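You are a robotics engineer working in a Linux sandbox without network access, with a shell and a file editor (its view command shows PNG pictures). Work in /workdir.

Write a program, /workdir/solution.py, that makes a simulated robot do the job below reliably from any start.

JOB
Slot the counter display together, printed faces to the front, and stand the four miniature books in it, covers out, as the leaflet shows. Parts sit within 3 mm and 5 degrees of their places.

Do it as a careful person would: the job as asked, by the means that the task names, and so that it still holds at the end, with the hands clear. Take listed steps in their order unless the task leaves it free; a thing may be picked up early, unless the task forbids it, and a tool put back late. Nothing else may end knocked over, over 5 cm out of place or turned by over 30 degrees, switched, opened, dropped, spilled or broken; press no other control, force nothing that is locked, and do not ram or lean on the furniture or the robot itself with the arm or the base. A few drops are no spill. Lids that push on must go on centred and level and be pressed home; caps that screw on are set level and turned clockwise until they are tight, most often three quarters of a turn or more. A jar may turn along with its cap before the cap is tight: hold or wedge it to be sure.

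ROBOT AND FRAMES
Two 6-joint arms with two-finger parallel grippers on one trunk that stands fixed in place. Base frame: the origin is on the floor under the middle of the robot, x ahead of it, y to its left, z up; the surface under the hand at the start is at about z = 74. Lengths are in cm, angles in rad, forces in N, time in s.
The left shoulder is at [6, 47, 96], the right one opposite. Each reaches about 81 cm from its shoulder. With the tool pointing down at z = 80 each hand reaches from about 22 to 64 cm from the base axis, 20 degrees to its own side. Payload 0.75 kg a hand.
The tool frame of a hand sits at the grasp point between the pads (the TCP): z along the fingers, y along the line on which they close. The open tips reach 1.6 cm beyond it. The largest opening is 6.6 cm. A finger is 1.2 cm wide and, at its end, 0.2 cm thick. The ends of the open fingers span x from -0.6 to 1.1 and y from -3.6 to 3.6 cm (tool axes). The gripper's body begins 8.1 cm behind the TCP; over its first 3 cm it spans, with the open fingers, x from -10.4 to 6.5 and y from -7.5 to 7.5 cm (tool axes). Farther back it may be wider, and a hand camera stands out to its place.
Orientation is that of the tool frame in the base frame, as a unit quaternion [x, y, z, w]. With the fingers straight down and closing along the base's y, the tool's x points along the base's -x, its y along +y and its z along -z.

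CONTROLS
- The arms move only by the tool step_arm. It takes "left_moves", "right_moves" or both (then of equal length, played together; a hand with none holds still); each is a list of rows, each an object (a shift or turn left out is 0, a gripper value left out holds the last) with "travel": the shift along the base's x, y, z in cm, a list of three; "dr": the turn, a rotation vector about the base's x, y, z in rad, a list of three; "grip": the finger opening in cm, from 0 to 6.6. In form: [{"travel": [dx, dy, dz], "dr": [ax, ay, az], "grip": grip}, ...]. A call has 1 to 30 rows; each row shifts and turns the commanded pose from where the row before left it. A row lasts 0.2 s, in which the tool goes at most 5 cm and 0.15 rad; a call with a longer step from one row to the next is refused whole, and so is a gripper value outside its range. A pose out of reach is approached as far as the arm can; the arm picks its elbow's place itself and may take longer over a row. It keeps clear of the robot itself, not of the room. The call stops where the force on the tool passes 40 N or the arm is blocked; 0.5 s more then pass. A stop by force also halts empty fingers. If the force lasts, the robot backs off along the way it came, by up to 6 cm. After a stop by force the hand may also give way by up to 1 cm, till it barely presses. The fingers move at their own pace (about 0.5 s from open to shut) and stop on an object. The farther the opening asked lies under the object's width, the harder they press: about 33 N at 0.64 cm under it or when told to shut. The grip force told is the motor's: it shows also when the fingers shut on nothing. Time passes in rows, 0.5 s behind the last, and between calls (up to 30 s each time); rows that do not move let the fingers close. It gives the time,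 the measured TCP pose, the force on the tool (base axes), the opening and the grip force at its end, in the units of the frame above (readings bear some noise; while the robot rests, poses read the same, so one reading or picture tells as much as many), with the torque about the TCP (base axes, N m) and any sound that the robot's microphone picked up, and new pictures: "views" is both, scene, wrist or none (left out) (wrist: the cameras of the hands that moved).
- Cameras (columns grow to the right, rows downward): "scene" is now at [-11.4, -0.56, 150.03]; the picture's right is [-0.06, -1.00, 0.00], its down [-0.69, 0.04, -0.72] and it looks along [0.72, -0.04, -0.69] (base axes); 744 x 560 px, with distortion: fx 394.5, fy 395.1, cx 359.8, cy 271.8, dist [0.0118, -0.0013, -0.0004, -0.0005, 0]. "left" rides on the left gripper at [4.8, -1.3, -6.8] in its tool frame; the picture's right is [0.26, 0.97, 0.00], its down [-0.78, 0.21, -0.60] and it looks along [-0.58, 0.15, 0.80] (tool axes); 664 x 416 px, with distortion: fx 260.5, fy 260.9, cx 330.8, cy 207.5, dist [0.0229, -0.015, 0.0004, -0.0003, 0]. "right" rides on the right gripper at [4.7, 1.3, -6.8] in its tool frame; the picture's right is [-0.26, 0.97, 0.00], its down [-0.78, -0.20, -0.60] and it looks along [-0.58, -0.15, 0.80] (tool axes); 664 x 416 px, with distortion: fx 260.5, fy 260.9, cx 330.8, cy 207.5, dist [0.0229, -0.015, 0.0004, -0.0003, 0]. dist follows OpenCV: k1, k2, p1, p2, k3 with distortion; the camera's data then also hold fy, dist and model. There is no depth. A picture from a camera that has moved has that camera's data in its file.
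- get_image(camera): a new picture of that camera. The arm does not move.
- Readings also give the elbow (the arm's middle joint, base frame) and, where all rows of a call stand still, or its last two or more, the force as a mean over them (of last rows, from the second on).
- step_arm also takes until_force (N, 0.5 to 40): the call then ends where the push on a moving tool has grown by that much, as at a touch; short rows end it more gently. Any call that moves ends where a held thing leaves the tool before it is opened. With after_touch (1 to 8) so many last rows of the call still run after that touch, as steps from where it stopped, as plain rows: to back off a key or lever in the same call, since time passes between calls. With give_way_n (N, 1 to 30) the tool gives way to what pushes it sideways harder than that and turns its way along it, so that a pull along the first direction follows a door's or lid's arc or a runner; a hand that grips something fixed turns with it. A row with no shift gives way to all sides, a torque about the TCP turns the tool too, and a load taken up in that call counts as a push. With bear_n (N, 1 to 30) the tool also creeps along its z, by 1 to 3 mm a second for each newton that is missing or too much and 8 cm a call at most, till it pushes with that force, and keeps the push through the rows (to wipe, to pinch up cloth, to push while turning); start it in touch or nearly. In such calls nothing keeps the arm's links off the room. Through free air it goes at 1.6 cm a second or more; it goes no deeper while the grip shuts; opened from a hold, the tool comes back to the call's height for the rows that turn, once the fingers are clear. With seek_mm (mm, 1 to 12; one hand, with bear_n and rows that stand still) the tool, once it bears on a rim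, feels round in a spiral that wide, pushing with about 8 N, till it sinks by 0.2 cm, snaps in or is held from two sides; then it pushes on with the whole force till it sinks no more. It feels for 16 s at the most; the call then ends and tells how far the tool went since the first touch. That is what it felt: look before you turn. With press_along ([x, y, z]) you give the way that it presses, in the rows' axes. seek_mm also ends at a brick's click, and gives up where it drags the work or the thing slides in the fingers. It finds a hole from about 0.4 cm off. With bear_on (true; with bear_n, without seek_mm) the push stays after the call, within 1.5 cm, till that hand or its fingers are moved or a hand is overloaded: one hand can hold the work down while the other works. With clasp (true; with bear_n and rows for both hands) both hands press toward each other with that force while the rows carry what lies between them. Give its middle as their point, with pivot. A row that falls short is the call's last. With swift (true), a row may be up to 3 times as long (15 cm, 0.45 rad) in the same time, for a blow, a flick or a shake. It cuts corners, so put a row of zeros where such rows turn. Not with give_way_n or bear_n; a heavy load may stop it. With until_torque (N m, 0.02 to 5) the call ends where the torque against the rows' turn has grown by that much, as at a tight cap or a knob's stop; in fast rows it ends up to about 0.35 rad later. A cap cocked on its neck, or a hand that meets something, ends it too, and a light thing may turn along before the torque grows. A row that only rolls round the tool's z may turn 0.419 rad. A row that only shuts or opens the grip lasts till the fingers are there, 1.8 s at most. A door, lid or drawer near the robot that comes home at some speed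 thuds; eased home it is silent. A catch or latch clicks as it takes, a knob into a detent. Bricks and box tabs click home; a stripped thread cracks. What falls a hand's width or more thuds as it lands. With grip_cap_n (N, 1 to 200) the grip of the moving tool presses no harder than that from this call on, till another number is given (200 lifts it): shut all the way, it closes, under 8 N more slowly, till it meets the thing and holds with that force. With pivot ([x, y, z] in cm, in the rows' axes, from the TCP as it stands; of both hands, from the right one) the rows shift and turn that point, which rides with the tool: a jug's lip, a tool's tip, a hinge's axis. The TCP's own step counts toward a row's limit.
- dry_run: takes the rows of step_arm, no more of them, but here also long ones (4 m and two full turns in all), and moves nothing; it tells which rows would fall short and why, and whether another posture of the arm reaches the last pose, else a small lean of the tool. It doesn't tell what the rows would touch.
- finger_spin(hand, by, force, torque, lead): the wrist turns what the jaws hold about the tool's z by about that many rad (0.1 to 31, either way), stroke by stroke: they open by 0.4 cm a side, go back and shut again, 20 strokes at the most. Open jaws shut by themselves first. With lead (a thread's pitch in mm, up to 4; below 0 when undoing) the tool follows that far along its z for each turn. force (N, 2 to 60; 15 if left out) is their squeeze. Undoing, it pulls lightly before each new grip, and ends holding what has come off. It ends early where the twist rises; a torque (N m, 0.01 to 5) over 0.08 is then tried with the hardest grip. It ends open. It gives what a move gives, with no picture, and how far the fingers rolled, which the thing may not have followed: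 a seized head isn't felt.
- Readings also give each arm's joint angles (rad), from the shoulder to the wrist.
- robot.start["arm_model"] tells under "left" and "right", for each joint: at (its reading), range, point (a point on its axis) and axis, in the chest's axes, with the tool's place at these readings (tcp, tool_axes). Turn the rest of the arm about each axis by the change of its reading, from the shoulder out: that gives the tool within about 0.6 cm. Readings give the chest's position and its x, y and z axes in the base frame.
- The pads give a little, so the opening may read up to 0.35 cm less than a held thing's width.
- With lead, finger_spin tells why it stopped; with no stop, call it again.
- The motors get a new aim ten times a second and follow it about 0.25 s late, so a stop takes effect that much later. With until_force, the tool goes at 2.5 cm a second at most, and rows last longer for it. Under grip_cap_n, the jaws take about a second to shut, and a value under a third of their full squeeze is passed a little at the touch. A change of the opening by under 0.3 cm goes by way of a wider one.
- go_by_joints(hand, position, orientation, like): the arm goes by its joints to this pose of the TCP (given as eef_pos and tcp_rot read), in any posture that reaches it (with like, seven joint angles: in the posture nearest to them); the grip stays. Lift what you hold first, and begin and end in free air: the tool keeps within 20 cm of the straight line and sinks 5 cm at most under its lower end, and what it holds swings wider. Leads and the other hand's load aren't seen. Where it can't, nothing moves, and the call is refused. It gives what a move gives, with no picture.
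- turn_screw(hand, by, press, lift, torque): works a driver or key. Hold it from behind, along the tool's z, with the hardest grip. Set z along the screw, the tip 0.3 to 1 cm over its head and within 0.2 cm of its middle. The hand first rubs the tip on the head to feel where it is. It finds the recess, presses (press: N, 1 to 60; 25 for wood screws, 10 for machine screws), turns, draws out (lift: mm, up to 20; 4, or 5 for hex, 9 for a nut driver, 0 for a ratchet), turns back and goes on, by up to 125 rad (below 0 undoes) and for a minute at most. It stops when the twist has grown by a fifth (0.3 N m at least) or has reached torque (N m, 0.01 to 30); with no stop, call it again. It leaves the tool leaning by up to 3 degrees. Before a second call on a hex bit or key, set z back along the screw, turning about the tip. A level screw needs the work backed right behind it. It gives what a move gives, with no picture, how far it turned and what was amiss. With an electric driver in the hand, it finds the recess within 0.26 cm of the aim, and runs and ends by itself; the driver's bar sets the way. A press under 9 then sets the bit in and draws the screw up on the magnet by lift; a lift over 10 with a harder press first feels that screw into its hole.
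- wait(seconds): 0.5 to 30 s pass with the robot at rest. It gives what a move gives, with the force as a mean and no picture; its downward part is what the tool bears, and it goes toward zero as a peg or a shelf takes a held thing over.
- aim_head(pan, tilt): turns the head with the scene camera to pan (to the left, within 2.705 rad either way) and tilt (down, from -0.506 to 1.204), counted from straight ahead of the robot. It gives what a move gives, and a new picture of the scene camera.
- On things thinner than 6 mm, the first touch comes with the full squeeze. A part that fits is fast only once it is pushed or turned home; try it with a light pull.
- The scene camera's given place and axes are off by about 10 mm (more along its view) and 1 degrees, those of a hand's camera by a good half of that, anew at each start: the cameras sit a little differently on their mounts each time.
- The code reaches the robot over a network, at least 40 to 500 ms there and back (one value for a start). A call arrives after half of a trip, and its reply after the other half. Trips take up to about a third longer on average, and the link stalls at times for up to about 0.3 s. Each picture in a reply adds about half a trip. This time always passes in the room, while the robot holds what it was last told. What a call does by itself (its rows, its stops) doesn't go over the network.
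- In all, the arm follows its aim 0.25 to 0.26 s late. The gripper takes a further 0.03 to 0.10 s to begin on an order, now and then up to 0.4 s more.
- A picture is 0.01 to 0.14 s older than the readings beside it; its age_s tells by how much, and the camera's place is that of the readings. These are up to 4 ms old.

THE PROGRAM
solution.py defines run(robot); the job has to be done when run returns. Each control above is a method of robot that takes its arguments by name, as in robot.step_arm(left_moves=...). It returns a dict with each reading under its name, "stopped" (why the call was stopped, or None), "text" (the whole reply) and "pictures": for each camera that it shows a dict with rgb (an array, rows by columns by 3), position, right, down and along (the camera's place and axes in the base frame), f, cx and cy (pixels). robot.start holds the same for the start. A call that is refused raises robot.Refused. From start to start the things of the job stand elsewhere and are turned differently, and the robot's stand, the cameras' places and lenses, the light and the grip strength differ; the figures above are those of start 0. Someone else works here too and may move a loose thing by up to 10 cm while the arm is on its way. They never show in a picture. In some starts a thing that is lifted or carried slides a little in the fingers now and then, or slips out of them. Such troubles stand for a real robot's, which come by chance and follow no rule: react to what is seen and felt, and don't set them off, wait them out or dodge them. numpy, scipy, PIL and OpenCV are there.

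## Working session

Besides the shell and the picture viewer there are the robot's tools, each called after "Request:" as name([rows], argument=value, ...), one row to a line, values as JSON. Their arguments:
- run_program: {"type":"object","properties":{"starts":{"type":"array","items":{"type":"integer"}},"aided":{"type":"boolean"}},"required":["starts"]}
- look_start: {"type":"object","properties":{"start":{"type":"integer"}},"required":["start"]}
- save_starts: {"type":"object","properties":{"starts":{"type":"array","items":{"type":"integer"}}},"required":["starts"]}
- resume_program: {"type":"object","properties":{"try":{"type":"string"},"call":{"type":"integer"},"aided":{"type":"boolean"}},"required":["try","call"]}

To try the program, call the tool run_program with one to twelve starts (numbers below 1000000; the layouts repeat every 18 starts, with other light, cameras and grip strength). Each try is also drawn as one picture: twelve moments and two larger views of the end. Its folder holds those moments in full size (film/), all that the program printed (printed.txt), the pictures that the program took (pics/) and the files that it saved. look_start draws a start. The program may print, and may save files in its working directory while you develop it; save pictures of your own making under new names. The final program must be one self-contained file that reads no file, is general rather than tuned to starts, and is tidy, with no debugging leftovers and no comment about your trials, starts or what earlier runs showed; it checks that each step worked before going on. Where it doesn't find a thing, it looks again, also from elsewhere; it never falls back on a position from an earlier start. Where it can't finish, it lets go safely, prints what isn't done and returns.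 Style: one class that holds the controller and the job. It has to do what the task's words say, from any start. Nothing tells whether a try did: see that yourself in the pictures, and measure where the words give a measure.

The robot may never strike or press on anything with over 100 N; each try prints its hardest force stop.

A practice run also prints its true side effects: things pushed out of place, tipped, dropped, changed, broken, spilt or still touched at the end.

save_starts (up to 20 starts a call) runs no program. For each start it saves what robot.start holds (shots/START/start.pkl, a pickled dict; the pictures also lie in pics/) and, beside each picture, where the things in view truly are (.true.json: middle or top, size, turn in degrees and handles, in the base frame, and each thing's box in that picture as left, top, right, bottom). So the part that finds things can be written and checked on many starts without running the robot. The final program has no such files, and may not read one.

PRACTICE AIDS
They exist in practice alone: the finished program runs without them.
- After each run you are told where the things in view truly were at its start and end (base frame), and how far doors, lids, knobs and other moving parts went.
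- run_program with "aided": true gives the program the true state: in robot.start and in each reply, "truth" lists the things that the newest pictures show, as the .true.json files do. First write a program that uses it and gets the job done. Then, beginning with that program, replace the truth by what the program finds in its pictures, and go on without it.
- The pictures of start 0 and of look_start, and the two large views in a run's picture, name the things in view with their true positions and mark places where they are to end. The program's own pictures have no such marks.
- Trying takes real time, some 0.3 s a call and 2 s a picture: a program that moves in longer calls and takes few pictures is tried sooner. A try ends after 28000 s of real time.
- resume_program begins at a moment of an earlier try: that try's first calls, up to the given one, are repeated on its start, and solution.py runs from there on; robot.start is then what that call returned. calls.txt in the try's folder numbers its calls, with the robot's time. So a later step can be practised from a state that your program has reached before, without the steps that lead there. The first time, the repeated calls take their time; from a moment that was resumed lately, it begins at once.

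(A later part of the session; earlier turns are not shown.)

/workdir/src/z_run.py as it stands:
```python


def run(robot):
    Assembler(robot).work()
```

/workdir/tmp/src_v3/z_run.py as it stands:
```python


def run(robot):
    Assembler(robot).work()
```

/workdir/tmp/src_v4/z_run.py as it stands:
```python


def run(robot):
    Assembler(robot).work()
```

```bash
cd /workdir && W=150 ./lg2 023_start46 "DRAG" | head -14; W=170 ./lg2 023_start49 "TAKE header" | sed -E 's/(fit#[0-9]+) left.right ([a-z]+ [0-9/.]+).*moved/\1 \2 moved/; s/ err .*//' | grep -vE "fit#|stroke" | head -48
```

```text
[10 12s] DRAG [46.27 3.47] -138 to [36. -1.]
[13 43s] fit#2 right+scene plinth 245/0.54 moved [.07 .29 0 0 0 -.04] err [.01 .01 .01] .5 1.9s
[14 47s] stroke r miss [-.08 -.05 .17] rot [-.2 .2 .3]
[16 47s] fit#3 right+scene plinth 242/0.72 moved [-.06 -.12 0 0 0 .05] err [-.03 .13 .01] .5 2.0s
[17 51s] stroke r miss [-.23 -.12 .22] rot [.6 .1 .6]
[18 54s] stroke r miss [-.05 .43 -.36] rot [-.8 .3 .6]
[19 56s] stroke r miss [-.03 .07 -.11] rot [-.1 .1 .6]
[20 60s] THRUST r miss [-.07 .28 -.43] rot [-.6 0 .6]
[21 61s] gap right .0 -> .0
[23 63s] gap right 2.7 -> 2.7
[26 64s] fit#4 right+scene plinth 294/0.74 moved [-.01 -.09 0 0 0 -.03] err [-.08 .21 .01] .5 .5s
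[26 64s] DRAG [46.32 3.41] -138 to [36. -1.]
[27 67s] reckon right [. 0 . 0 -3. 2.]
[29 67s] fit#5 right+scene plinth 257/0.76 moved [0 -.08 0 0 0 -.04] err [-.13 .27 .01] .5 .7s
[283 632s] TAKE header cost 1.0 tilt 30
[285 646s] reckon right [-2. 0 . 4. 6. -7.]
[294 664s] THRUST r miss [-.03 -.09 .01] rot [-.4 .2 .2]
[295 665s] gap right .0 -> .19
[299 685s] reckon right [. 0 . -3. 1. 3.]
[300 690s] reckon left [1. 0 -4. -19. 0 20.]
[305 694s] LINED header ends [-.14 -.05 2.69] [-.14 -.05 2.55] lean -.6 mid [-.11 -.01 2.62] true [-.15 -.12 2.6] yaw 0 tilt 2 Fz 1.2
[306 699s] THRUST r miss [-.05 -.21 .64] rot [-.4 1. .1]
[307 703s] wiggle .25 [-.09 -.11 2.08] [-.09 -.05 1.73]
[308 706s] wiggle .35 [-.03 -.28 2.19] [-.03 -.22 1.81]
[310 706s] PUSHED to 1.40 header ends [.17 -.22 1.89] [.17 -.12 1.96] lean -.2 mid [.15 -.16 1.92] true [.06 -.19 2.] yaw 0 tilt 1 Fz 2.9
[325 734s] LINED header ends [.14 -.22 2.16] [.14 -.2 2.21] lean -1.7 mid [.12 -.09 2.18] true [-.01 -.12 2.2] yaw 0 tilt 2 Fz .8
[326 740s] THRUST r miss [-.08 -.25 .64] rot [-.1 .9 .2]
[327 743s] wiggle .25 [-.21 -.13 2.25] [-.22 -.14 1.84]
[328 747s] wiggle .35 [-.05 .03 2.23] [-.06 .03 1.86]
[330 747s] PUSHED to 1.40 header ends [.18 -.17 1.88] [.17 -.16 2.02] lean .6 mid [.14 -.2 1.95] true [.06 -.05 2.] yaw 0 tilt 1 Fz 3.3
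[342 770s] LINED header ends [.01 -.17 2.62] [.01 -.17 2.57] lean -.6 mid [.02 -.13 2.59] true [-.09 -.19 2.6] yaw 0 tilt 2 Fz .2
[343 776s] THRUST r miss [-.11 -.05 .54] rot [-.1 .8 .1]
[344 779s] wiggle .25 [-.26 .08 2.19] [-.27 .06 1.77]
[345 782s] wiggle .35 [-.13 0 2.13] [-.14 .02 1.72]
[347 782s] PUSHED to 1.40 header ends [.13 -.15 1.92] [.13 -.08 2.03] lean -.2 mid [.1 -.1 1.97] true [-.01 .02 2.] yaw 0 tilt 1 Fz 2.8
[356 799s] LINED header ends [.03 -.23 2.33] [.03 -.15 2.38] lean -1.3 mid [.01 -.1 2.36] true [-.09 -.19 2.4] yaw 0 tilt 3 Fz .9
[357 804s] THRUST r miss [-.27 -.16 .56] rot [-.4 1.1 -.1]
[358 808s] wiggle .25 [-.19 -.21 2.14] [-.19 -.17 1.76]
[359 811s] wiggle .35 [-.26 -.1 2.19] [-.27 -.07 1.74]
[361 811s] PUSHED to 1.40 header ends [-.01 -.29 1.94] [-.01 -.23 2.05] lean -.5 mid [-.04 -.22 1.99] true [-.15 -.12 2.] yaw 0 tilt 1 Fz 4.5
[367 823s] LINED header ends [.04 -.2 2.69] [.04 -.16 2.62] lean -.4 mid [.06 -.15 2.66] true [-.01 -.12 2.6] yaw 0 tilt 1 Fz 1.0
[368 829s] THRUST r miss [-.18 -.29 .57] rot [-.2 .9 .3]
[369 832s] wiggle .25 [-.39 -.29 2.24] [-.4 -.19 1.84]
[370 835s] wiggle .35 [-.32 -.22 2.14] [-.32 -.15 1.76]
[372 835s] PUSHED to 1.40 header ends [-.07 -.28 1.93] [-.07 -.19 1.99] lean .4 mid [-.09 -.26 1.96] true [-.16 -.26 2.] yaw 0 tilt 0 Fz 8.3
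[379 847s] LINED header ends [-.07 -.24 2.64] [-.07 -.17 2.71] lean -.3 mid [-.09 -.18 2.68] true [-.23 -.18 2.7] yaw 0 tilt 2 Fz .8
[380 852s] THRUST r miss [-.24 -.25 .56] rot [.2 .8 .1]
[381 856s] wiggle .25 [-.41 -.42 2.1] [-.41 -.28 1.71]
[383 856s] PUSHED to 1.40 header ends [-.19 -.31 1.91] [-.19 -.24 1.95] lean .3 mid [-.2 -.3 1.93] true [-.31 -.39 2.] yaw 0 tilt 1 Fz 9.6
[398 885s] LINED header ends [-.02 .13 2.42] [-.02 .07 2.41] lean 1.7 mid [-.02 -.02 2.41] true [-.15 -.12 2.5] yaw 0 tilt 1 Fz 1.9
[399 890s] THRUST r miss [-.26 -.03 .6] rot [-.3 .9 .]
[400 894s] wiggle .25 [-.44 -.1 2.18] [-.44 -.06 1.8]
[402 894s] PUSHED to 1.40 header ends [-.21 -.29 1.93] [-.21 -.24 1.98] lean -1.5 mid [-.22 -.16 1.95] true [-.37 -.18 2.] yaw 0 tilt 2 Fz 7.9
[405 898s] LINED header ends [.05 0 2.5] [.05 .07 2.54] lean 1.8 mid [.04 -.09 2.52] true [-.01 -.12 2.6] yaw 0 tilt 1 Fz 1.7
[406 904s] THRUST r miss [-.3 -.06 .37] rot [-.2 .8 -.3]
[407 907s] wiggle .25 [-.44 -.04 2.12] [-.45 -.09 1.78]
[409 907s] PUSHED to 1.40 header ends [-.27 -.1 1.92] [-.27 -.1 1.9] lean -.5 mid [-.27 -.06 1.91] true [-.36 -.04 2.] yaw 0 tilt 2 Fz 6.4
!! Trouble: the header does not go in
!! at ['assemble', 'fit_in', 'fit_in', 'thread']
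[409 907s] RECOVER
[412 917s] reckon left [. 0 -3. 0 5. .]
[415 917s] cross holder [46.72 -20.24 74.] -91
```

```bash
cd /workdir && ls && wc -l src/* && cat build.py && cat d5.py
```

```text
an1.py
an2.py
an3.py
build.py
d1.py
d2.py
d3.py
d4.py
d5.py
dev.py
e1.py
e2.py
e3.py
e4.py
e5.py
ed.py
explib.py
fingcal.py
fn.sh
geo.py
harness.py
kin.py
lg
lg2
m1.py
m2.py
m3.py
mk.sh
mock.py
p1.py
p2.py
p3.py
p4.py
p5.py
pics
rf.py
rf2.py
rp.py
runs
sheet.py
shots
slips.py
sm
solution.py
src
start0
t1.py
t10.py
t11.py
t12.py
t13.py
t14.py
t15.py
t16.py
t17.py
t18.py
t19.py
t2.py
t20.py
t21.py
t3.py
t4.py
t5.py
t6.py
t7.py
t8.py
t9.py
tmp
   257 src/a_geom.py
   192 src/b_vision.py
   144 src/c_fit.py
   129 src/d_arm.py
    96 src/e_search.py
   136 src/f_plan.py
   435 src/g_core.py
    84 src/h_stock.py
   199 src/i_take.py
   196 src/j_fit.py
    56 src/k_books.py
    62 src/l_job.py
     4 src/z_run.py
  1990 total
#!/usr/bin/env python3
"""build.py [dev script]: solution.py from src, with the dev harness if a script is named"""
import glob,sys
s=''.join(open(f).read() for f in sorted(glob.glob('/workdir/src/[a-y]_*.py')))
if len(sys.argv)>1: s+='\n\n'+open('/workdir/harness.py').read()+'\n\n'+open(sys.argv[1]).read()
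else: s+=open('/workdir/src/z_run.py').read()
compile(s,'solution.py','exec')
open('/workdir/solution.py','w').write(s)
def print(*a):
    log('!!',*a); _print(*a)
    if sys.exc_info()[0]: log('!! at',[f.name for f in traceback.extract_tb(sys.exc_info()[2]) if f.name!='g'][1:])
def run(robot):
    try: Dev(robot).work()
    except Exception as e: log(traceback.format_exc()); _print(repr(e))
```

```bash
cd /workdir && cat src/a_geom* src/d_arm* src/f_plan*
```

```text
"""Slots the counter display together and stands the four books in it.

Lengths are in cm.  A pose is a 4 x 4 matrix.  A part's own axes have x to the
right, y to the back and z up, with the origin under the middle of its foot.
"""
from collections import Counter
from contextlib import suppress
from itertools import product
from types import SimpleNamespace as Record

import cv2
import numpy as np
from scipy.sparse.csgraph import dijkstra
from scipy.spatial.transform import Rotation

TABLE_Z = 74.0
BOARD = 0.8
SPACING = 0.15
DEG = np.pi / 180
HANDS = ("left", "right")
BOOKS = ("red", "green", "yellow", "blue")


# ---------------------------------------------------------------- poses

def shift(x=0.0, y=0.0, z=0.0):
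    return twist([x, y, z, 0, 0, 0])


def turn(x=0.0, y=0.0, z=0.0):
    """The pose of a rotation vector that is given in degrees."""
    return twist([0, 0, 0, x * DEG, y * DEG, z * DEG])


def twist(six):
    pose = np.eye(4)
    pose[:3, :3] = cv2.Rodrigues(np.array(six[3:], float))[0]
    pose[:3, 3] = six[:3]
    return pose


def rotvec(matrix):
    return Rotation.from_matrix(matrix[:3, :3]).as_rotvec()


def untwist(pose):
    return np.concatenate([pose[:3, 3], rotvec(pose)])


def inverse(pose):
    back = np.eye(4)
    back[:3, :3] = pose[:3, :3].T
    back[:3, 3] = -pose[:3, 3] @ pose[:3, :3]
    return back


def carry(pose, points):
    return np.asarray(points, float) @ pose[:3, :3].T + pose[:3, 3]


def yaw_of(pose):
    return np.arctan2(pose[1, 0], pose[0, 0]) / DEG


def wrap(degrees):
    return (degrees + 180) % 360 - 180


def spread(x, y, z, about_x, about_y, about_z):
    """Standard deviations of a pose, given in cm and degrees."""
    return np.array([x, y, z, about_x * DEG, about_y * DEG, about_z * DEG])


# ---------------------------------------------------------------- shapes

# Log brightness (facing up), redness and blueness, relative to the table.
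PAINTS = {
    "table": (0.0, 0.0, 0.0), "room": (-0.6, 0.0, 0.0),
    "plinth": (-0.57, 0.16, 0.31), "bevel": (-0.75, 0.16, 0.31), "slot": (-1.3, 0.15, 0.3),
    "violet": (-0.12, 0.25, 0.22), "pink": (0.05, 0.37, 0.17), "teal": (-0.33, -0.54, 0.28),
    "gold": (-0.17, 0.22, -0.95), "wood": (-0.78, 0.25, -0.35), "rim": (0.05, 0.12, 0.08),
    "step": (0.2, 0.04, 0.1), "clip": (-0.05, 0.06, -0.04), "pages": (0.13, 0.07, -0.16),
    "dot": (0.1, 0.05, -0.05), "spot": (-0.25, 0.15, 0.3),
    "red": (-0.82, 0.92, -0.65), "green": (-0.5, -0.38, -0.15),
    "yellow": (-0.25, 0.18, -1.1), "blue": (-0.55, -0.29, 0.55),
}
SHADE = 0.55
LIGHT = 0.35


def tone(paint, up):
    """The colour to expect of a face whose normal has this upward part."""
    return np.array(PAINTS[paint]) - [SHADE * (1 - max(up, -0.3)), 0, 0]


def prism(outline, front, back, paints):
    """An anticlockwise outline in x and z, drawn out from y = front to back.

    paints are those of the front and of the back, and a function that gives
    the paint of the wall between two points of the outline."""
    outline = [tuple(point) for point in outline]
    sides = list(zip(outline, outline[1:] + outline[:1]))
    faces, edges = [], []
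    cuts = sorted({x for x, _ in outline})
    for a, b in zip(cuts, cuts[1:]):
        spans = [np.interp([a, b], *zip(*sorted(side))) for side in sides
                 if min(side)[0] <= a and max(side)[0] >= b]
        low, high = sorted(spans, key=sum)
        strip = [(a, low[0]), (b, low[1]), (b, high[1]), (a, high[0])]
        faces.append(([(x, front, z) for x, z in strip], paints[0]))
        faces.append(([(x, back, z) for x, z in strip[::-1]], paints[1]))
    for p, q in sides:
        wall = [(p[0], front, p[1]), (p[0], back, p[1]), (q[0], back, q[1]), (q[0], front, q[1])]
        faces.append((wall, paints[2](p, q)))
        edges += [(wall[0], wall[3]), (wall[1], wall[2]), (wall[0], wall[1])]
    return faces, edges


def block(xs, ys, zs, paint, front=None, left=None):
    outline = [(xs[0], zs[0]), (xs[1], zs[0]), (xs[1], zs[1]), (xs[0], zs[1])]
    walls = lambda p, q: left if left and p[0] == q[0] == xs[0] else paint
    return prism(outline, *ys, (front or paint, front or paint, walls))


def card(outline, paint, back=None):
    return prism(outline, -0.15, 0.15, (paint, back or paint, lambda p, q: "rim"))


def solid(pieces, boxes=None, dots=(), dot_paints=None, marks=None):
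    """Faces for casting rays, points along the edges for fitting, boxes to keep clear of.

    marks are spots, their normal and two paints: they show the first paint,
    and the spots that lie opposite show the second."""
    quads = np.array([quad for faces, _ in pieces for quad, _ in faces], float)
    normals = np.cross(quads[:, 2] - quads[:, 0], quads[:, 3] - quads[:, 1])
    areas = np.linalg.norm(normals, axis=1) / 2
    points, ways, order, line = [], [], [], []
    for number, (a, b) in enumerate(np.array([e for _, edges in pieces for e in edges], float)):
        length = np.linalg.norm(b - a)
        count = int(max(1, length // SPACING))
        points.append(a + np.outer((np.arange(count) + 0.5) / count, b - a))
        ways.append(np.tile((b - a) / length, (count, 1)))
        order.append(np.arange(count) - count // 2)
        line.append(np.full(count, number))
    printed = sum(map(len, points))
    angles = np.arange(16) * np.pi / 8
    for x, z in dots:
        points.append(np.c_[x + 0.55 * np.cos(angles), np.full(16, -0.151), z + 0.55 * np.sin(angles)])
        ways.append(np.c_[-np.sin(angles), np.zeros(16), np.cos(angles)])
        order.append(np.arange(16))
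        line.append(np.full(16, len(line)))
    points, order = np.vstack(points), np.concatenate(order)
    printed = np.arange(len(points)) >= printed
    low, high = quads.min((0, 1)), quads.max((0, 1))
    return Record(
        quads=quads, normals=normals / (2 * areas[:, None]), areas=areas,
        paints=np.array([PAINTS[paint] for faces, _ in pieces for _, paint in faces]),
        points=points, ways=np.vstack(ways), order=order, line=np.concatenate(line),
        printed=printed, dot_paints=dot_paints, marks=marks, low=low, high=high,
        boxes=np.array(boxes or [(low, high)], float), rim=points[(order % 8 == 0) & ~printed])


def cross_panel(height, slot, paint, rows, dot):
    outline = [(-9, 0)]
    for x in (-7.5, 7.5):
        outline += [(x - 0.33, 0), (x - 0.18, 0.15), (x - 0.18, slot),
                    (x + 0.18, slot), (x + 0.18, 0.15), (x + 0.33, 0)]
    outline += [(9, 0), (9, height - 0.4), (8.6, height), (-8.6, height), (-9, height - 0.4)]
    dots = [(x, height - 1.6 - 3 * row) for x in np.linspace(-6.5, 6.5, 7) for row in range(rows)]
    return solid([card(outline, paint, "violet")], dots=dots, dot_paints=(dot, paint))


def make_shapes():
    groove = [(-10, 0), (10, 0), (10, 2)]
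    for x in (7.5, -7.5):
        groove += [(x + 0.33, 2), (x + 0.18, 1.85), (x + 0.18, 0.6),
                   (x - 0.18, 0.6), (x - 0.18, 1.85), (x - 0.33, 2)]
    groove.append((-10, 2))
    walls = lambda p, q: ("plinth" if {p[1], q[1]} <= {0, 2} else "bevel" if 2 in (p[1], q[1]) else "slot")
    side = [(-5.8, 0), (5.8, 0), (6, 0.2), (6, 15.2), (5.8, 15.4), (4.15, 15.4), (3.98, 15.23),
            (3.98, 9.9), (3.62, 9.9), (3.62, 15.23), (3.45, 15.4), (-0.45, 9.35), (-0.62, 9.18),
            (-0.62, 5.95), (-0.98, 5.95), (-0.98, 9.18), (-1.15, 9.35), (-4.2, 5.0), (-4.37, 4.83),
            (-4.37, 3.2), (-4.73, 3.2), (-4.73, 4.83), (-4.9, 5.0), (-6, 5.0), (-6, 0.2)]
    sign = [(-7.5, 2), (7.5, 2), (7.5, 6.8), (7.15, 7.65), (6.3, 8), (-6.3, 8), (-7.15, 7.65), (-7.5, 6.8)]

    def rails(x, y, long, gap, top, across=True):
        spans = [(-gap / 2 - 0.4, -gap / 2), (gap / 2, gap / 2 + 0.4)]
        if across:
            return [block((x - long, x + long), (y + a, y + b), (BOARD, top), "wood") for a, b in spans]
        return [block((x + a, x + b), (y - long, y + long), (BOARD, top), "wood") for a, b in spans]

    shapes = {
        "plinth": solid([prism(groove, -6.06, 6.06, ("plinth", "plinth", walls)),
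                         block((-10, 10), (-7.3, -6.06), (0, 2), "plinth"),
                         block((-10, 10), (6.06, 7.3), (0, 2), "plinth"),
                         block((-6, 6), (-7.32, -7.3), (0.45, 1.55), "gold")],
                        marks=(corners(np.linspace(-5, 5, 11), [-7.33], [0.85, 1.15]), (0, -1, 0), "gold", "plinth")),
        "step": solid([block((-7.2, 7.2), (-2, 2), (0, 6), "step")]),
        "back": cross_panel(17, 8.5, "pink", 5, "spot"),
        "middle": cross_panel(8.8, 4.55, "teal", 3, "dot"),
        "lip": cross_panel(3.6, 1.8, "pink", 1, "dot"),
        "header": solid([card(sign, "gold", "violet"),
                         block((-3.5, 3.5), (-0.45, -0.18), (0, 2.8), "clip"),
                         block((-3.5, 3.5), (0.18, 0.45), (0, 2.8), "clip")]),
        "side holder": solid([block((-10, 10), (-13.5, 13.5), (0, BOARD), "wood")]
                             + rails(-3.5, 6, 5, 0.38, 2.2, False) + rails(3.5, 6, 5, 0.38, 2.2, False),
                             [((-10, -13.5, 0), (10, 13.5, BOARD)), ((-4.2, 1, 0), (4.2, 11, 2.2))]),
        "cross holder": solid([block((-10, 10), (-15, 15), (0, BOARD), "wood")]
                              + rails(0, -13, 6, 0.38, 2) + rails(0, 0.5, 2.5, 1.0, 2)
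                              + rails(0, 6.8, 6, 0.38, 2) + rails(0, 12.2, 6, 0.38, 2),
                              [((-10, -15, 0), (10, 15, BOARD)), ((-6, -13.7, 0), (6, -12.3, 2)), ((-6, -0.5, 0), (6, 13, 2))]),
    }
    stairs = [((x, -0.15, 0), (6, 0.15, z)) for x, z in
              ((-6, 5), (-4.2, 6.4), (-3.2, 7.9), (-2.2, 9.4), (-0.45, 10.9), (0.5, 12.4), (1.5, 13.9), (2.5, 15.4))]
    shapes["left side"] = shapes["right side"] = solid([card(side, "violet")], stairs)
    for book in BOOKS:
        spine = corners([-2.81], [-0.5, 0, 0.5], np.linspace(1, 7.2, 8))
        shapes[book] = solid([block((-2.8, 2.8), (-1.1, 1.1), (0, 8.2), "pages", book, book)],
                             marks=(spine, (-1, 0, 0), book, "pages"))
    return shapes


def finger_points(gap, sign):
    """The corners of a finger's blade and of its root, in the tool's axes."""
    blade = [(0.78, 0, 1.73), (-0.2, 0, 1.73), (0.78, 0.22, 1.73), (-0.2, 0.22, 1.73),
             (1.64, 0.43, -2.5), (1.64, 2.03, -2.5), (-1.73, 0.43, -2.5), (-1.73, 2.03, -2.5)]
    root = [(x, y, z) for x, z in ((1.7, -2.5), (2.75, -3.5), (2.95, -4.6), (2.7, -6.2), (2.0, -8.1),
                                   (-1.73, -2.5), (-2.64, -5), (-2.64, -8.1))
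            for y in (0.43 - 0.1 * (z + 2.5), 2.2 - 0.25 * max(z + 2.5, -3))]
    return [(np.array(part) + [0, gap / 2, 0]) * [1, sign, 1] for part in (blade, root)]


def finger_shape(gap):
    """The three edges of each finger that its own camera sees in outline."""
    lines = [((0.78, 0, 1.735), (-0.197, 0, 1.735), 0.25, 0.75, 5),
             ((-0.197, 0, 1.735), (-2.638, 0.68, -5), 0.06, 0.8, 20),
             ((0.781, 0.216, 1.735), (1.642, 2.035, -2.5), 0.06, 0.8, 20)]
    points, ways, inner = [], [], []
    for sign in (1, -1):
        for a, b, first, last, count in lines:
            along = np.linspace(first, last, count)[:, None]
            spots = (np.add(a, along * np.subtract(b, a)) + [0, gap / 2, 0]) * [1, sign, 1]
            points.append(spots)
            ways.append(np.tile(np.subtract(b, a) * [1, sign, 1], (count, 1)))
            inner.append(np.c_[np.full(count, 0.2), np.full(count, sign * (gap / 2 + 0.4)), spots[:, 2] - 0.6])
    line = np.concatenate([np.full(len(spots), number) for number, spots in enumerate(points)])
    return np.vstack(points), np.vstack(ways), np.vstack(inner), line


def corners(xs, ys, zs):
    return np.array([(x, y, z) for x in xs for y in ys for z in zs], float)


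HAND_BOXES = np.array([[(-2.4, -7.5, -11.2), (2.4, 7.5, -8.1)],
                       [(-3, -3.5, -22), (3, 3.5, -11)],
                       [(-10.6, -2.3, -15.5), (-3, 2.3, -9.8)],
                       [(2.4, -2.5, -9.0), (6.5, 2.5, -6.5)]])


# ---------------------------------------------------------------- arms

MOTORS = [0, 1, 3, 4, 5, 6]


def forward(arm, angles):
    """The tool's poses, and the poses of the six links, for rows of joint angles."""
    angles = np.atleast_2d(angles)
    pose, links = np.eye(4), []
    for axis, point, angle in zip(arm.axes, arm.points, angles.T):
        step = np.tile(np.eye(4), (len(angle), 1, 1))
        step[:, :3, :3] = Rotation.from_rotvec(np.outer(angle, axis)).as_matrix()
        step[:, :3, 3] = point - step[:, :3, :3] @ point
        pose = pose @ step
        links.append(pose)
    return pose @ arm.tool, links


def make_arm(model, chest):
    """The arm's geometry with all joints at zero."""
    axes = np.array(model["axis"], float)[MOTORS]
    tool = shift(*np.add(model["tcp"], chest))
    tool[:3, :3] = Rotation.from_matrix(np.transpose(model["tool_axes"])).as_matrix()
    arm = Record(axes=axes / np.linalg.norm(axes, axis=1, keepdims=True), tool=tool,
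                 points=np.array(model["point"], float)[MOTORS] + chest)
    tools, links = forward(arm, -np.array(model["at"])[MOTORS])
    return Record(tool=tools[0], limits=np.array(model["range"])[MOTORS],
                  axes=np.array([link[0, :3, :3] @ axis for link, axis in zip(links, arm.axes)]),
                  points=np.array([carry(link[0], point) for link, point in zip(links, arm.points)]))


def backward(arm, poses):
    """Joint angles for poses of the tool, and how far (cm) they are from any limit."""
    poses = np.reshape(poses, (-1, 4, 4))
    shoulder, elbow, wrist = arm.points[[1, 2, 4]]
    ahead = np.append((wrist - shoulder)[:2], 0) / np.hypot(*(wrist - shoulder)[:2])
    left = np.cross([0, 0, 1], ahead)
    upper, fore = (complex(part @ ahead, part[2]) for part in (elbow - shoulder, wrist - elbow))
    to = poses[:, :3] @ np.append(carry(inverse(arm.tool), wrist), 1) - shoulder
    far = np.linalg.norm(to, axis=1)
    bend = -np.arccos(np.clip((far ** 2 - abs(upper) ** 2 - abs(fore) ** 2) / (2 * abs(upper * fore)), -1, 1))
    rise = np.arcsin(to[:, 2] / far) - np.angle(abs(upper) + abs(fore) * np.exp(1j * bend))
    angles = np.zeros((len(poses), 6))
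    angles[:, 0] = np.arctan2(to @ left, to @ ahead) * np.sign(arm.axes[0, 2])
    angles[:, 1] = (np.angle(upper) - rise) * np.sign(arm.axes[1] @ left)
    angles[:, 2] = (np.angle(fore / upper) - bend) * np.sign(arm.axes[2] @ left)
    basis = np.c_[np.cross(arm.axes[4], arm.axes[3]), arm.axes[4], arm.axes[3]]
    rest = basis.T @ forward(arm, angles)[1][2][:, :3, :3].transpose(0, 2, 1) @ poses[:, :3, :3] @ arm.tool[:3, :3].T @ basis
    angles[:, 3] = np.arctan2(rest[:, 1, 2], rest[:, 0, 2])
    angles[:, 4] = np.arccos(np.clip(rest[:, 2, 2], -1, 1))
    angles[:, 5] = np.arctan2(rest[:, 2, 1], -rest[:, 2, 0]) * np.sign(arm.axes[5] @ arm.axes[3])
    low = np.maximum(arm.limits[:, 0], [-9, -9, -9, -1.9, 0.2, -9])
    high = np.minimum(arm.limits[:, 1], [9, 9, 9, 1.9, 9, 9])
    room = 25 * np.minimum(angles - low, high - angles).min(1)
    return angles, np.minimum(room, abs(upper) + abs(fore) - far)


def jacobian(arm, angles):
    """How the tool shifts and turns, in the base's axes, with each joint."""
    tools, links = forward(arm, angles)
    axes = np.array([link[0, :3, :3] @ axis for link, axis in zip(links, arm.axes)])
    points = np.array([carry(link[0], point) for link, point in zip(links, arm.points)])
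    return np.vstack([np.cross(axes, tools[0, :3, 3] - points).T, axes.T])


def friction(arm, angles):
    """For rows of angles, what each joint's aim needs against sag, and half the span in which friction holds it."""
    wrist = forward(arm, angles)[1][2][:, :2] @ np.append(arm.points[4], 1)
    lever = np.outer(np.linalg.norm(wrist - arm.points[1, :2], axis=1), [0, 1, 0, 0, 0, 0])
    return (([0, 0, -9, 0, 2, 0] - 0.41 * lever) / 1000,
            np.maximum([2.5, -2.5, 7, 3, 4, 2.5] + 0.36 * lever, 2.5) / 1000)


def difference(pose, other):
    """The shift and turn, in the base's axes, that take the other pose to this one."""
    return np.concatenate([pose[:3, 3] - other[:3, 3], rotvec(pose[:3, :3] @ other[:3, :3].T)])


def displaced(poses, six):
    """Poses shifted, and turned about their own origins, in the base's axes."""
    poses = np.array(poses)
    poses[..., :3, :3] = twist(six)[:3, :3] @ poses[..., :3, :3]
    poses[..., :3, 3] += six[:3]
    return poses


def line(start, end, pace):
    """Poses along a straight line, its start left out, at most pace (cm) apart."""
    six = difference(end, start)
    count = int(max(np.linalg.norm(six[:3]), 25 * np.linalg.norm(six[3:])) / pace) + 1
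    return np.array([displaced(start, six * (step + 1) / count) for step in range(count)])


def limb_boxes(arm, angles):
    """Boxes, as pose and two corners, around the upper arm and the forearm."""
    links = forward(arm, angles)[1]
    boxes = []
    for link, start, end, thick in ((1, 1, 2, 5.0), (2, 2, 4, 3.5)):
        along = arm.points[end] - arm.points[start]
        length = np.linalg.norm(along)
        pose = shift(*arm.points[start])
        pose[:3, :3] = np.c_[along / length, arm.axes[1], np.cross(along / length, arm.axes[1])]
        boxes.append((links[link][0] @ pose, np.array([-3, -4, -thick]), np.array([length + 2, 4, thick])))
    return boxes


def box_corners(box):
    pose, low, high = box
    return carry(pose, corners(*zip(low, high)))


def box_distance(poses, points, box):
    """For each pose, how far points that ride on it stay outside a box; below zero inside."""
    pose, low, high = box
    local = (inverse(pose)[:3] @ poses).astype(np.float32)
    local[..., 3] -= (low + high) / 2
    spots = local.transpose(1, 0, 2).reshape(-1, 4) @ np.c_[points, np.ones(len(points))].T.astype(np.float32)
    beyond = np.abs(spots.reshape(3, len(poses), -1)) - ((high - low) / 2).astype(np.float32)[:, None, None]
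    deepest = beyond.max(0).min(1)
    beyond = np.maximum(beyond, 0, out=beyond)
    return np.sqrt(np.einsum("ipn,ipn->pn", beyond, beyond).min(1)) + np.minimum(deepest, 0)


def box_skin(low, high, pitch):
    """Points all over the faces of a box."""
    points = corners(*(np.linspace(a, b, int((b - a) / pitch) + 2) for a, b in zip(low, high)))
    return points[np.any(np.isclose(points, low) | np.isclose(points, high), axis=1)]


# ---------------------------------------------------------------- the display

DOWN = turn(y=180)
TIP = 1.73
SIDES = ("left side", "right side")
CROSSES = ("back", "middle", "lip")
CARDS = SIDES + CROSSES + ("header",)
HOLDERS = ("cross holder", "side holder")
STANDS = HOLDERS + ("plinth",)
RANGES = {"cross holder": (-60, 0), "side holder": (-5, 52), "plinth": (-40, 40)}
ORDER = SIDES + ("step",) + CROSSES + ("header",) + BOOKS

# Where the cards wait, in their holder's axes.
RACKS = {
    "left side": ("side holder", shift(3.5, 6, BOARD) @ turn(z=90)),
    "right side": ("side holder", shift(-3.5, 6, BOARD) @ turn(z=90)),
    "lip": ("cross holder", shift(0, -13, BOARD)),
    "header": ("cross holder", shift(0, 0.5, BOARD)),
    "middle": ("cross holder", shift(0, 6.8, BOARD)),
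    "back": ("cross holder", shift(0, 12.2, BOARD)),
}
SHELF = shift(0, -6.5, BOARD)

# Where the leaflet puts each part, in the plinth's axes.
SEATS = {
    "left side": shift(-7.5, 0, 0.6) @ turn(z=90), "right side": shift(7.5, 0, 0.6) @ turn(z=90),
    "step": shift(0, 1.5, 2), "back": shift(0, 3.8, 2), "middle": shift(0, -0.8, 2), "lip": shift(0, -4.58, 2),
    "header": shift(0, 3.8, 17),
    "red": shift(-3.6, 1.5, 8), "green": shift(3.6, 1.5, 8),
    "yellow": shift(-3.6, -2.67, 2), "blue": shift(3.6, -2.67, 2),
}

# The heights over its seat at which each part comes to a narrow place.
GATES = {"left side": (1.4,), "right side": (1.4,), "step": (14.0,),
         "back": (14.0, 8.5, 5.8), "middle": (7.95, 6.0, 4.55, 3.4), "lip": (3.6, 1.8),
         "header": (2.0,), "red": (2.8,), "green": (2.8,), "yellow": (3.6,), "blue": (3.6,)}

# How closely each part is lined up before it goes in, along and across.
SLACKS = {**dict.fromkeys(SIDES, (0.13, 0.08)), "step": (0.1, 0.12), **dict.fromkeys(CROSSES, (0.11, 0.09)),
          "header": (0.15, 0.07), **dict.fromkeys(BOOKS, (0.15, 0.2))}

# How high over its seat a part may be let go, where the hand has no room lower down.
DROPS = {"middle": 1.5}

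# The fingers' opening for taking each part, and for letting it go.
OPENINGS = {**dict.fromkeys(CARDS, (2.2, 1.2)), **dict.fromkeys(SIDES, (2.2, 2.2)),
            **dict.fromkeys(BOOKS, (6.6, 6.35)), "step": (6.2, 5.0)}
APPROACH = 5.0
WORK_YAW = -135

# How far poses may be off before a picture is looked at.
HAND_DOUBT = spread(0.25, 0.25, 0.25, 0.6, 0.6, 0.6)
STAND_DOUBT = spread(0.35, 0.35, 0.01, 0.03, 0.03, 1.3)
SMALL_DOUBT = spread(0.4, 0.4, 0.02, 0.1, 0.1, 4)
RACK_DOUBT = spread(0.3, 0.06, 0.02, 2.5, 0.1, 0.5)
SEAT_DOUBT = spread(0.01, 0.01, 0.01, 0.3, 0.05, 0.05)
NUDGE_DOUBT = spread(0.05, 0.05, 0.01, 0.05, 0.05, 0.7)
LEANING_DOUBT = spread(0.03, 0.02, 0.02, 1.5, 0.1, 0.1)
LANDING_DOUBT = spread(0.12, 0.05, 0.7, 1.5, 1.0, 0.3)
HOLD_DOUBT = spread(0.25, 0.05, 0.25, 1.5, 2.5, 1.5)
CLAMP_DOUBT = spread(0.25, 0.02, 0.25, 0.5, 2.5, 0.5)


def pinch(tip, tilt, flip, lean=0.0, across=0.0):
    """The tool's pose on a part, with the fingertips at tip.

    The fingers close along the part's y, turned by across about z.  tilt takes
    the hand to the side in the fingers' plane, and lean takes it out of that plane."""
    return shift(*tip) @ turn(z=across) @ turn(x=lean) @ turn(y=tilt) @ DOWN @ turn(z=180 * flip) @ shift(z=-TIP)


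def grasps(name, shape, tilts=(25, 30, 35, 45, 55)):
    """The ways to hold a part, each with its cost, the tool's pose for taking it and that for carrying it.

    A card that is taken with a lean straightens up between the fingers."""
    top = shape.high[2]
    if name in SIDES:
        ways = [(abs(tilt) / 25, (3.2 - tilt / 80, 0, 11.2), tilt, 0, 0) for tilt in range(-50, 11, 10)]
    elif name in BOOKS:
        ways = [(abs(tilt - tilts[2]) / 20, (0, 0.0, top - 1.25), tilt, 0, -90) for tilt in tilts]
    elif name == "step":
        ways = [(tilt / 25 + abs(x) / 3 + 2.3 - depth, (x, 0, top - depth), tilt, 0, 0)
                for tilt in (0, 10, 20, 30) for x in (0, -2, -4) for depth in (2.3, 1.6)]
    else:
        ways = [(tilt / 30 + abs(x) / 3 + lean / 3, (x, 0, top - (2.2 if top > 10 and lean < 6 else 1.4)), tilt, lean, 0)
                for tilt in (0, 10, 20, 30, 45, 60) for x in (0, -3, 3, 6) for lean in ((0, 5, 10, 15) if top > 8 else (0,))]
    return sorted([(cost + flip / 3, pinch(tip, tilt, flip, lean, across), pinch(tip, tilt, flip, 0, across))
                   for cost, tip, tilt, lean, across in ways for flip in (0, 1)], key=lambda way: way[0])


def finger_skin(gap):
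    """Points along the fingers' edges, in the tool's axes."""
    points = []
    for sign in (1, -1):
        blade, root = finger_points(gap, sign)
        share = np.linspace(0, 1, 7)[:, None, None]
        points += [(blade[:4] * (1 - share) + blade[[4, 6, 5, 7]] * share).reshape(-1, 3), root]
    return np.vstack(points)


HAND_SKIN = np.vstack([box_skin(low, high, 2.2) for low, high in HAND_BOXES])


def clearance(poses, points, boxes, floor=TABLE_Z, most=4.0):
    """For each pose, how near points that ride on it come to the boxes or the floor."""
    poses = np.reshape(poses, (-1, 4, 4))
    middle = (points.min(0) + points.max(0)) / 2
    radius = np.linalg.norm(points - middle, axis=1).max()
    least = np.minimum((poses[:, 2, :3] @ points.T).min(1) + poses[:, 2, 3] - floor, most)
    if not boxes:
        return least
    places, lows, highs = map(np.array, zip(*boxes))
    local = (poses[:, :3] @ np.append(middle, 1) - places[:, None, :3, 3]) @ places[:, :3, :3]
    bounds = np.linalg.norm(local - np.clip(local, lows[:, None], highs[:, None]), axis=2) - radius
    for number in np.argsort(bounds.min(1)):
        near = bounds[number] < least
        if near.any():
            least[near] = np.minimum(least[near], box_distance(poses[near], points, boxes[number]))
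    return least


def forearm_room(arm, angles, boxes):
    """For rows of angles, how near the forearm comes to the boxes."""
    return clearance(forward(arm, angles)[1][2], np.linspace(arm.points[2], arm.points[4], 8), boxes, most=7.5) - 3.5


def joint_line(arm, start, end, pace):
    """Joint angles along a straight line in joint space, eased at both ends, its start left out."""
    poses = forward(arm, np.linspace(start, end, 7))[0]
    steps = np.abs([difference(b, a) for a, b in zip(poses, poses[1:])])
    length = 6 * max(np.linalg.norm(steps[:, :3], axis=1).max(), 28 * np.linalg.norm(steps[:, 3:], axis=1).max())
    count = int(max(length, 20 * np.abs(end - start).max()) / pace) + 3
    speeds = np.minimum(np.minimum(np.arange(count), np.arange(count)[::-1]) * 0.4 + 0.3, 1)
    return start + np.outer(np.cumsum(speeds) / speeds.sum(), end - start)
```

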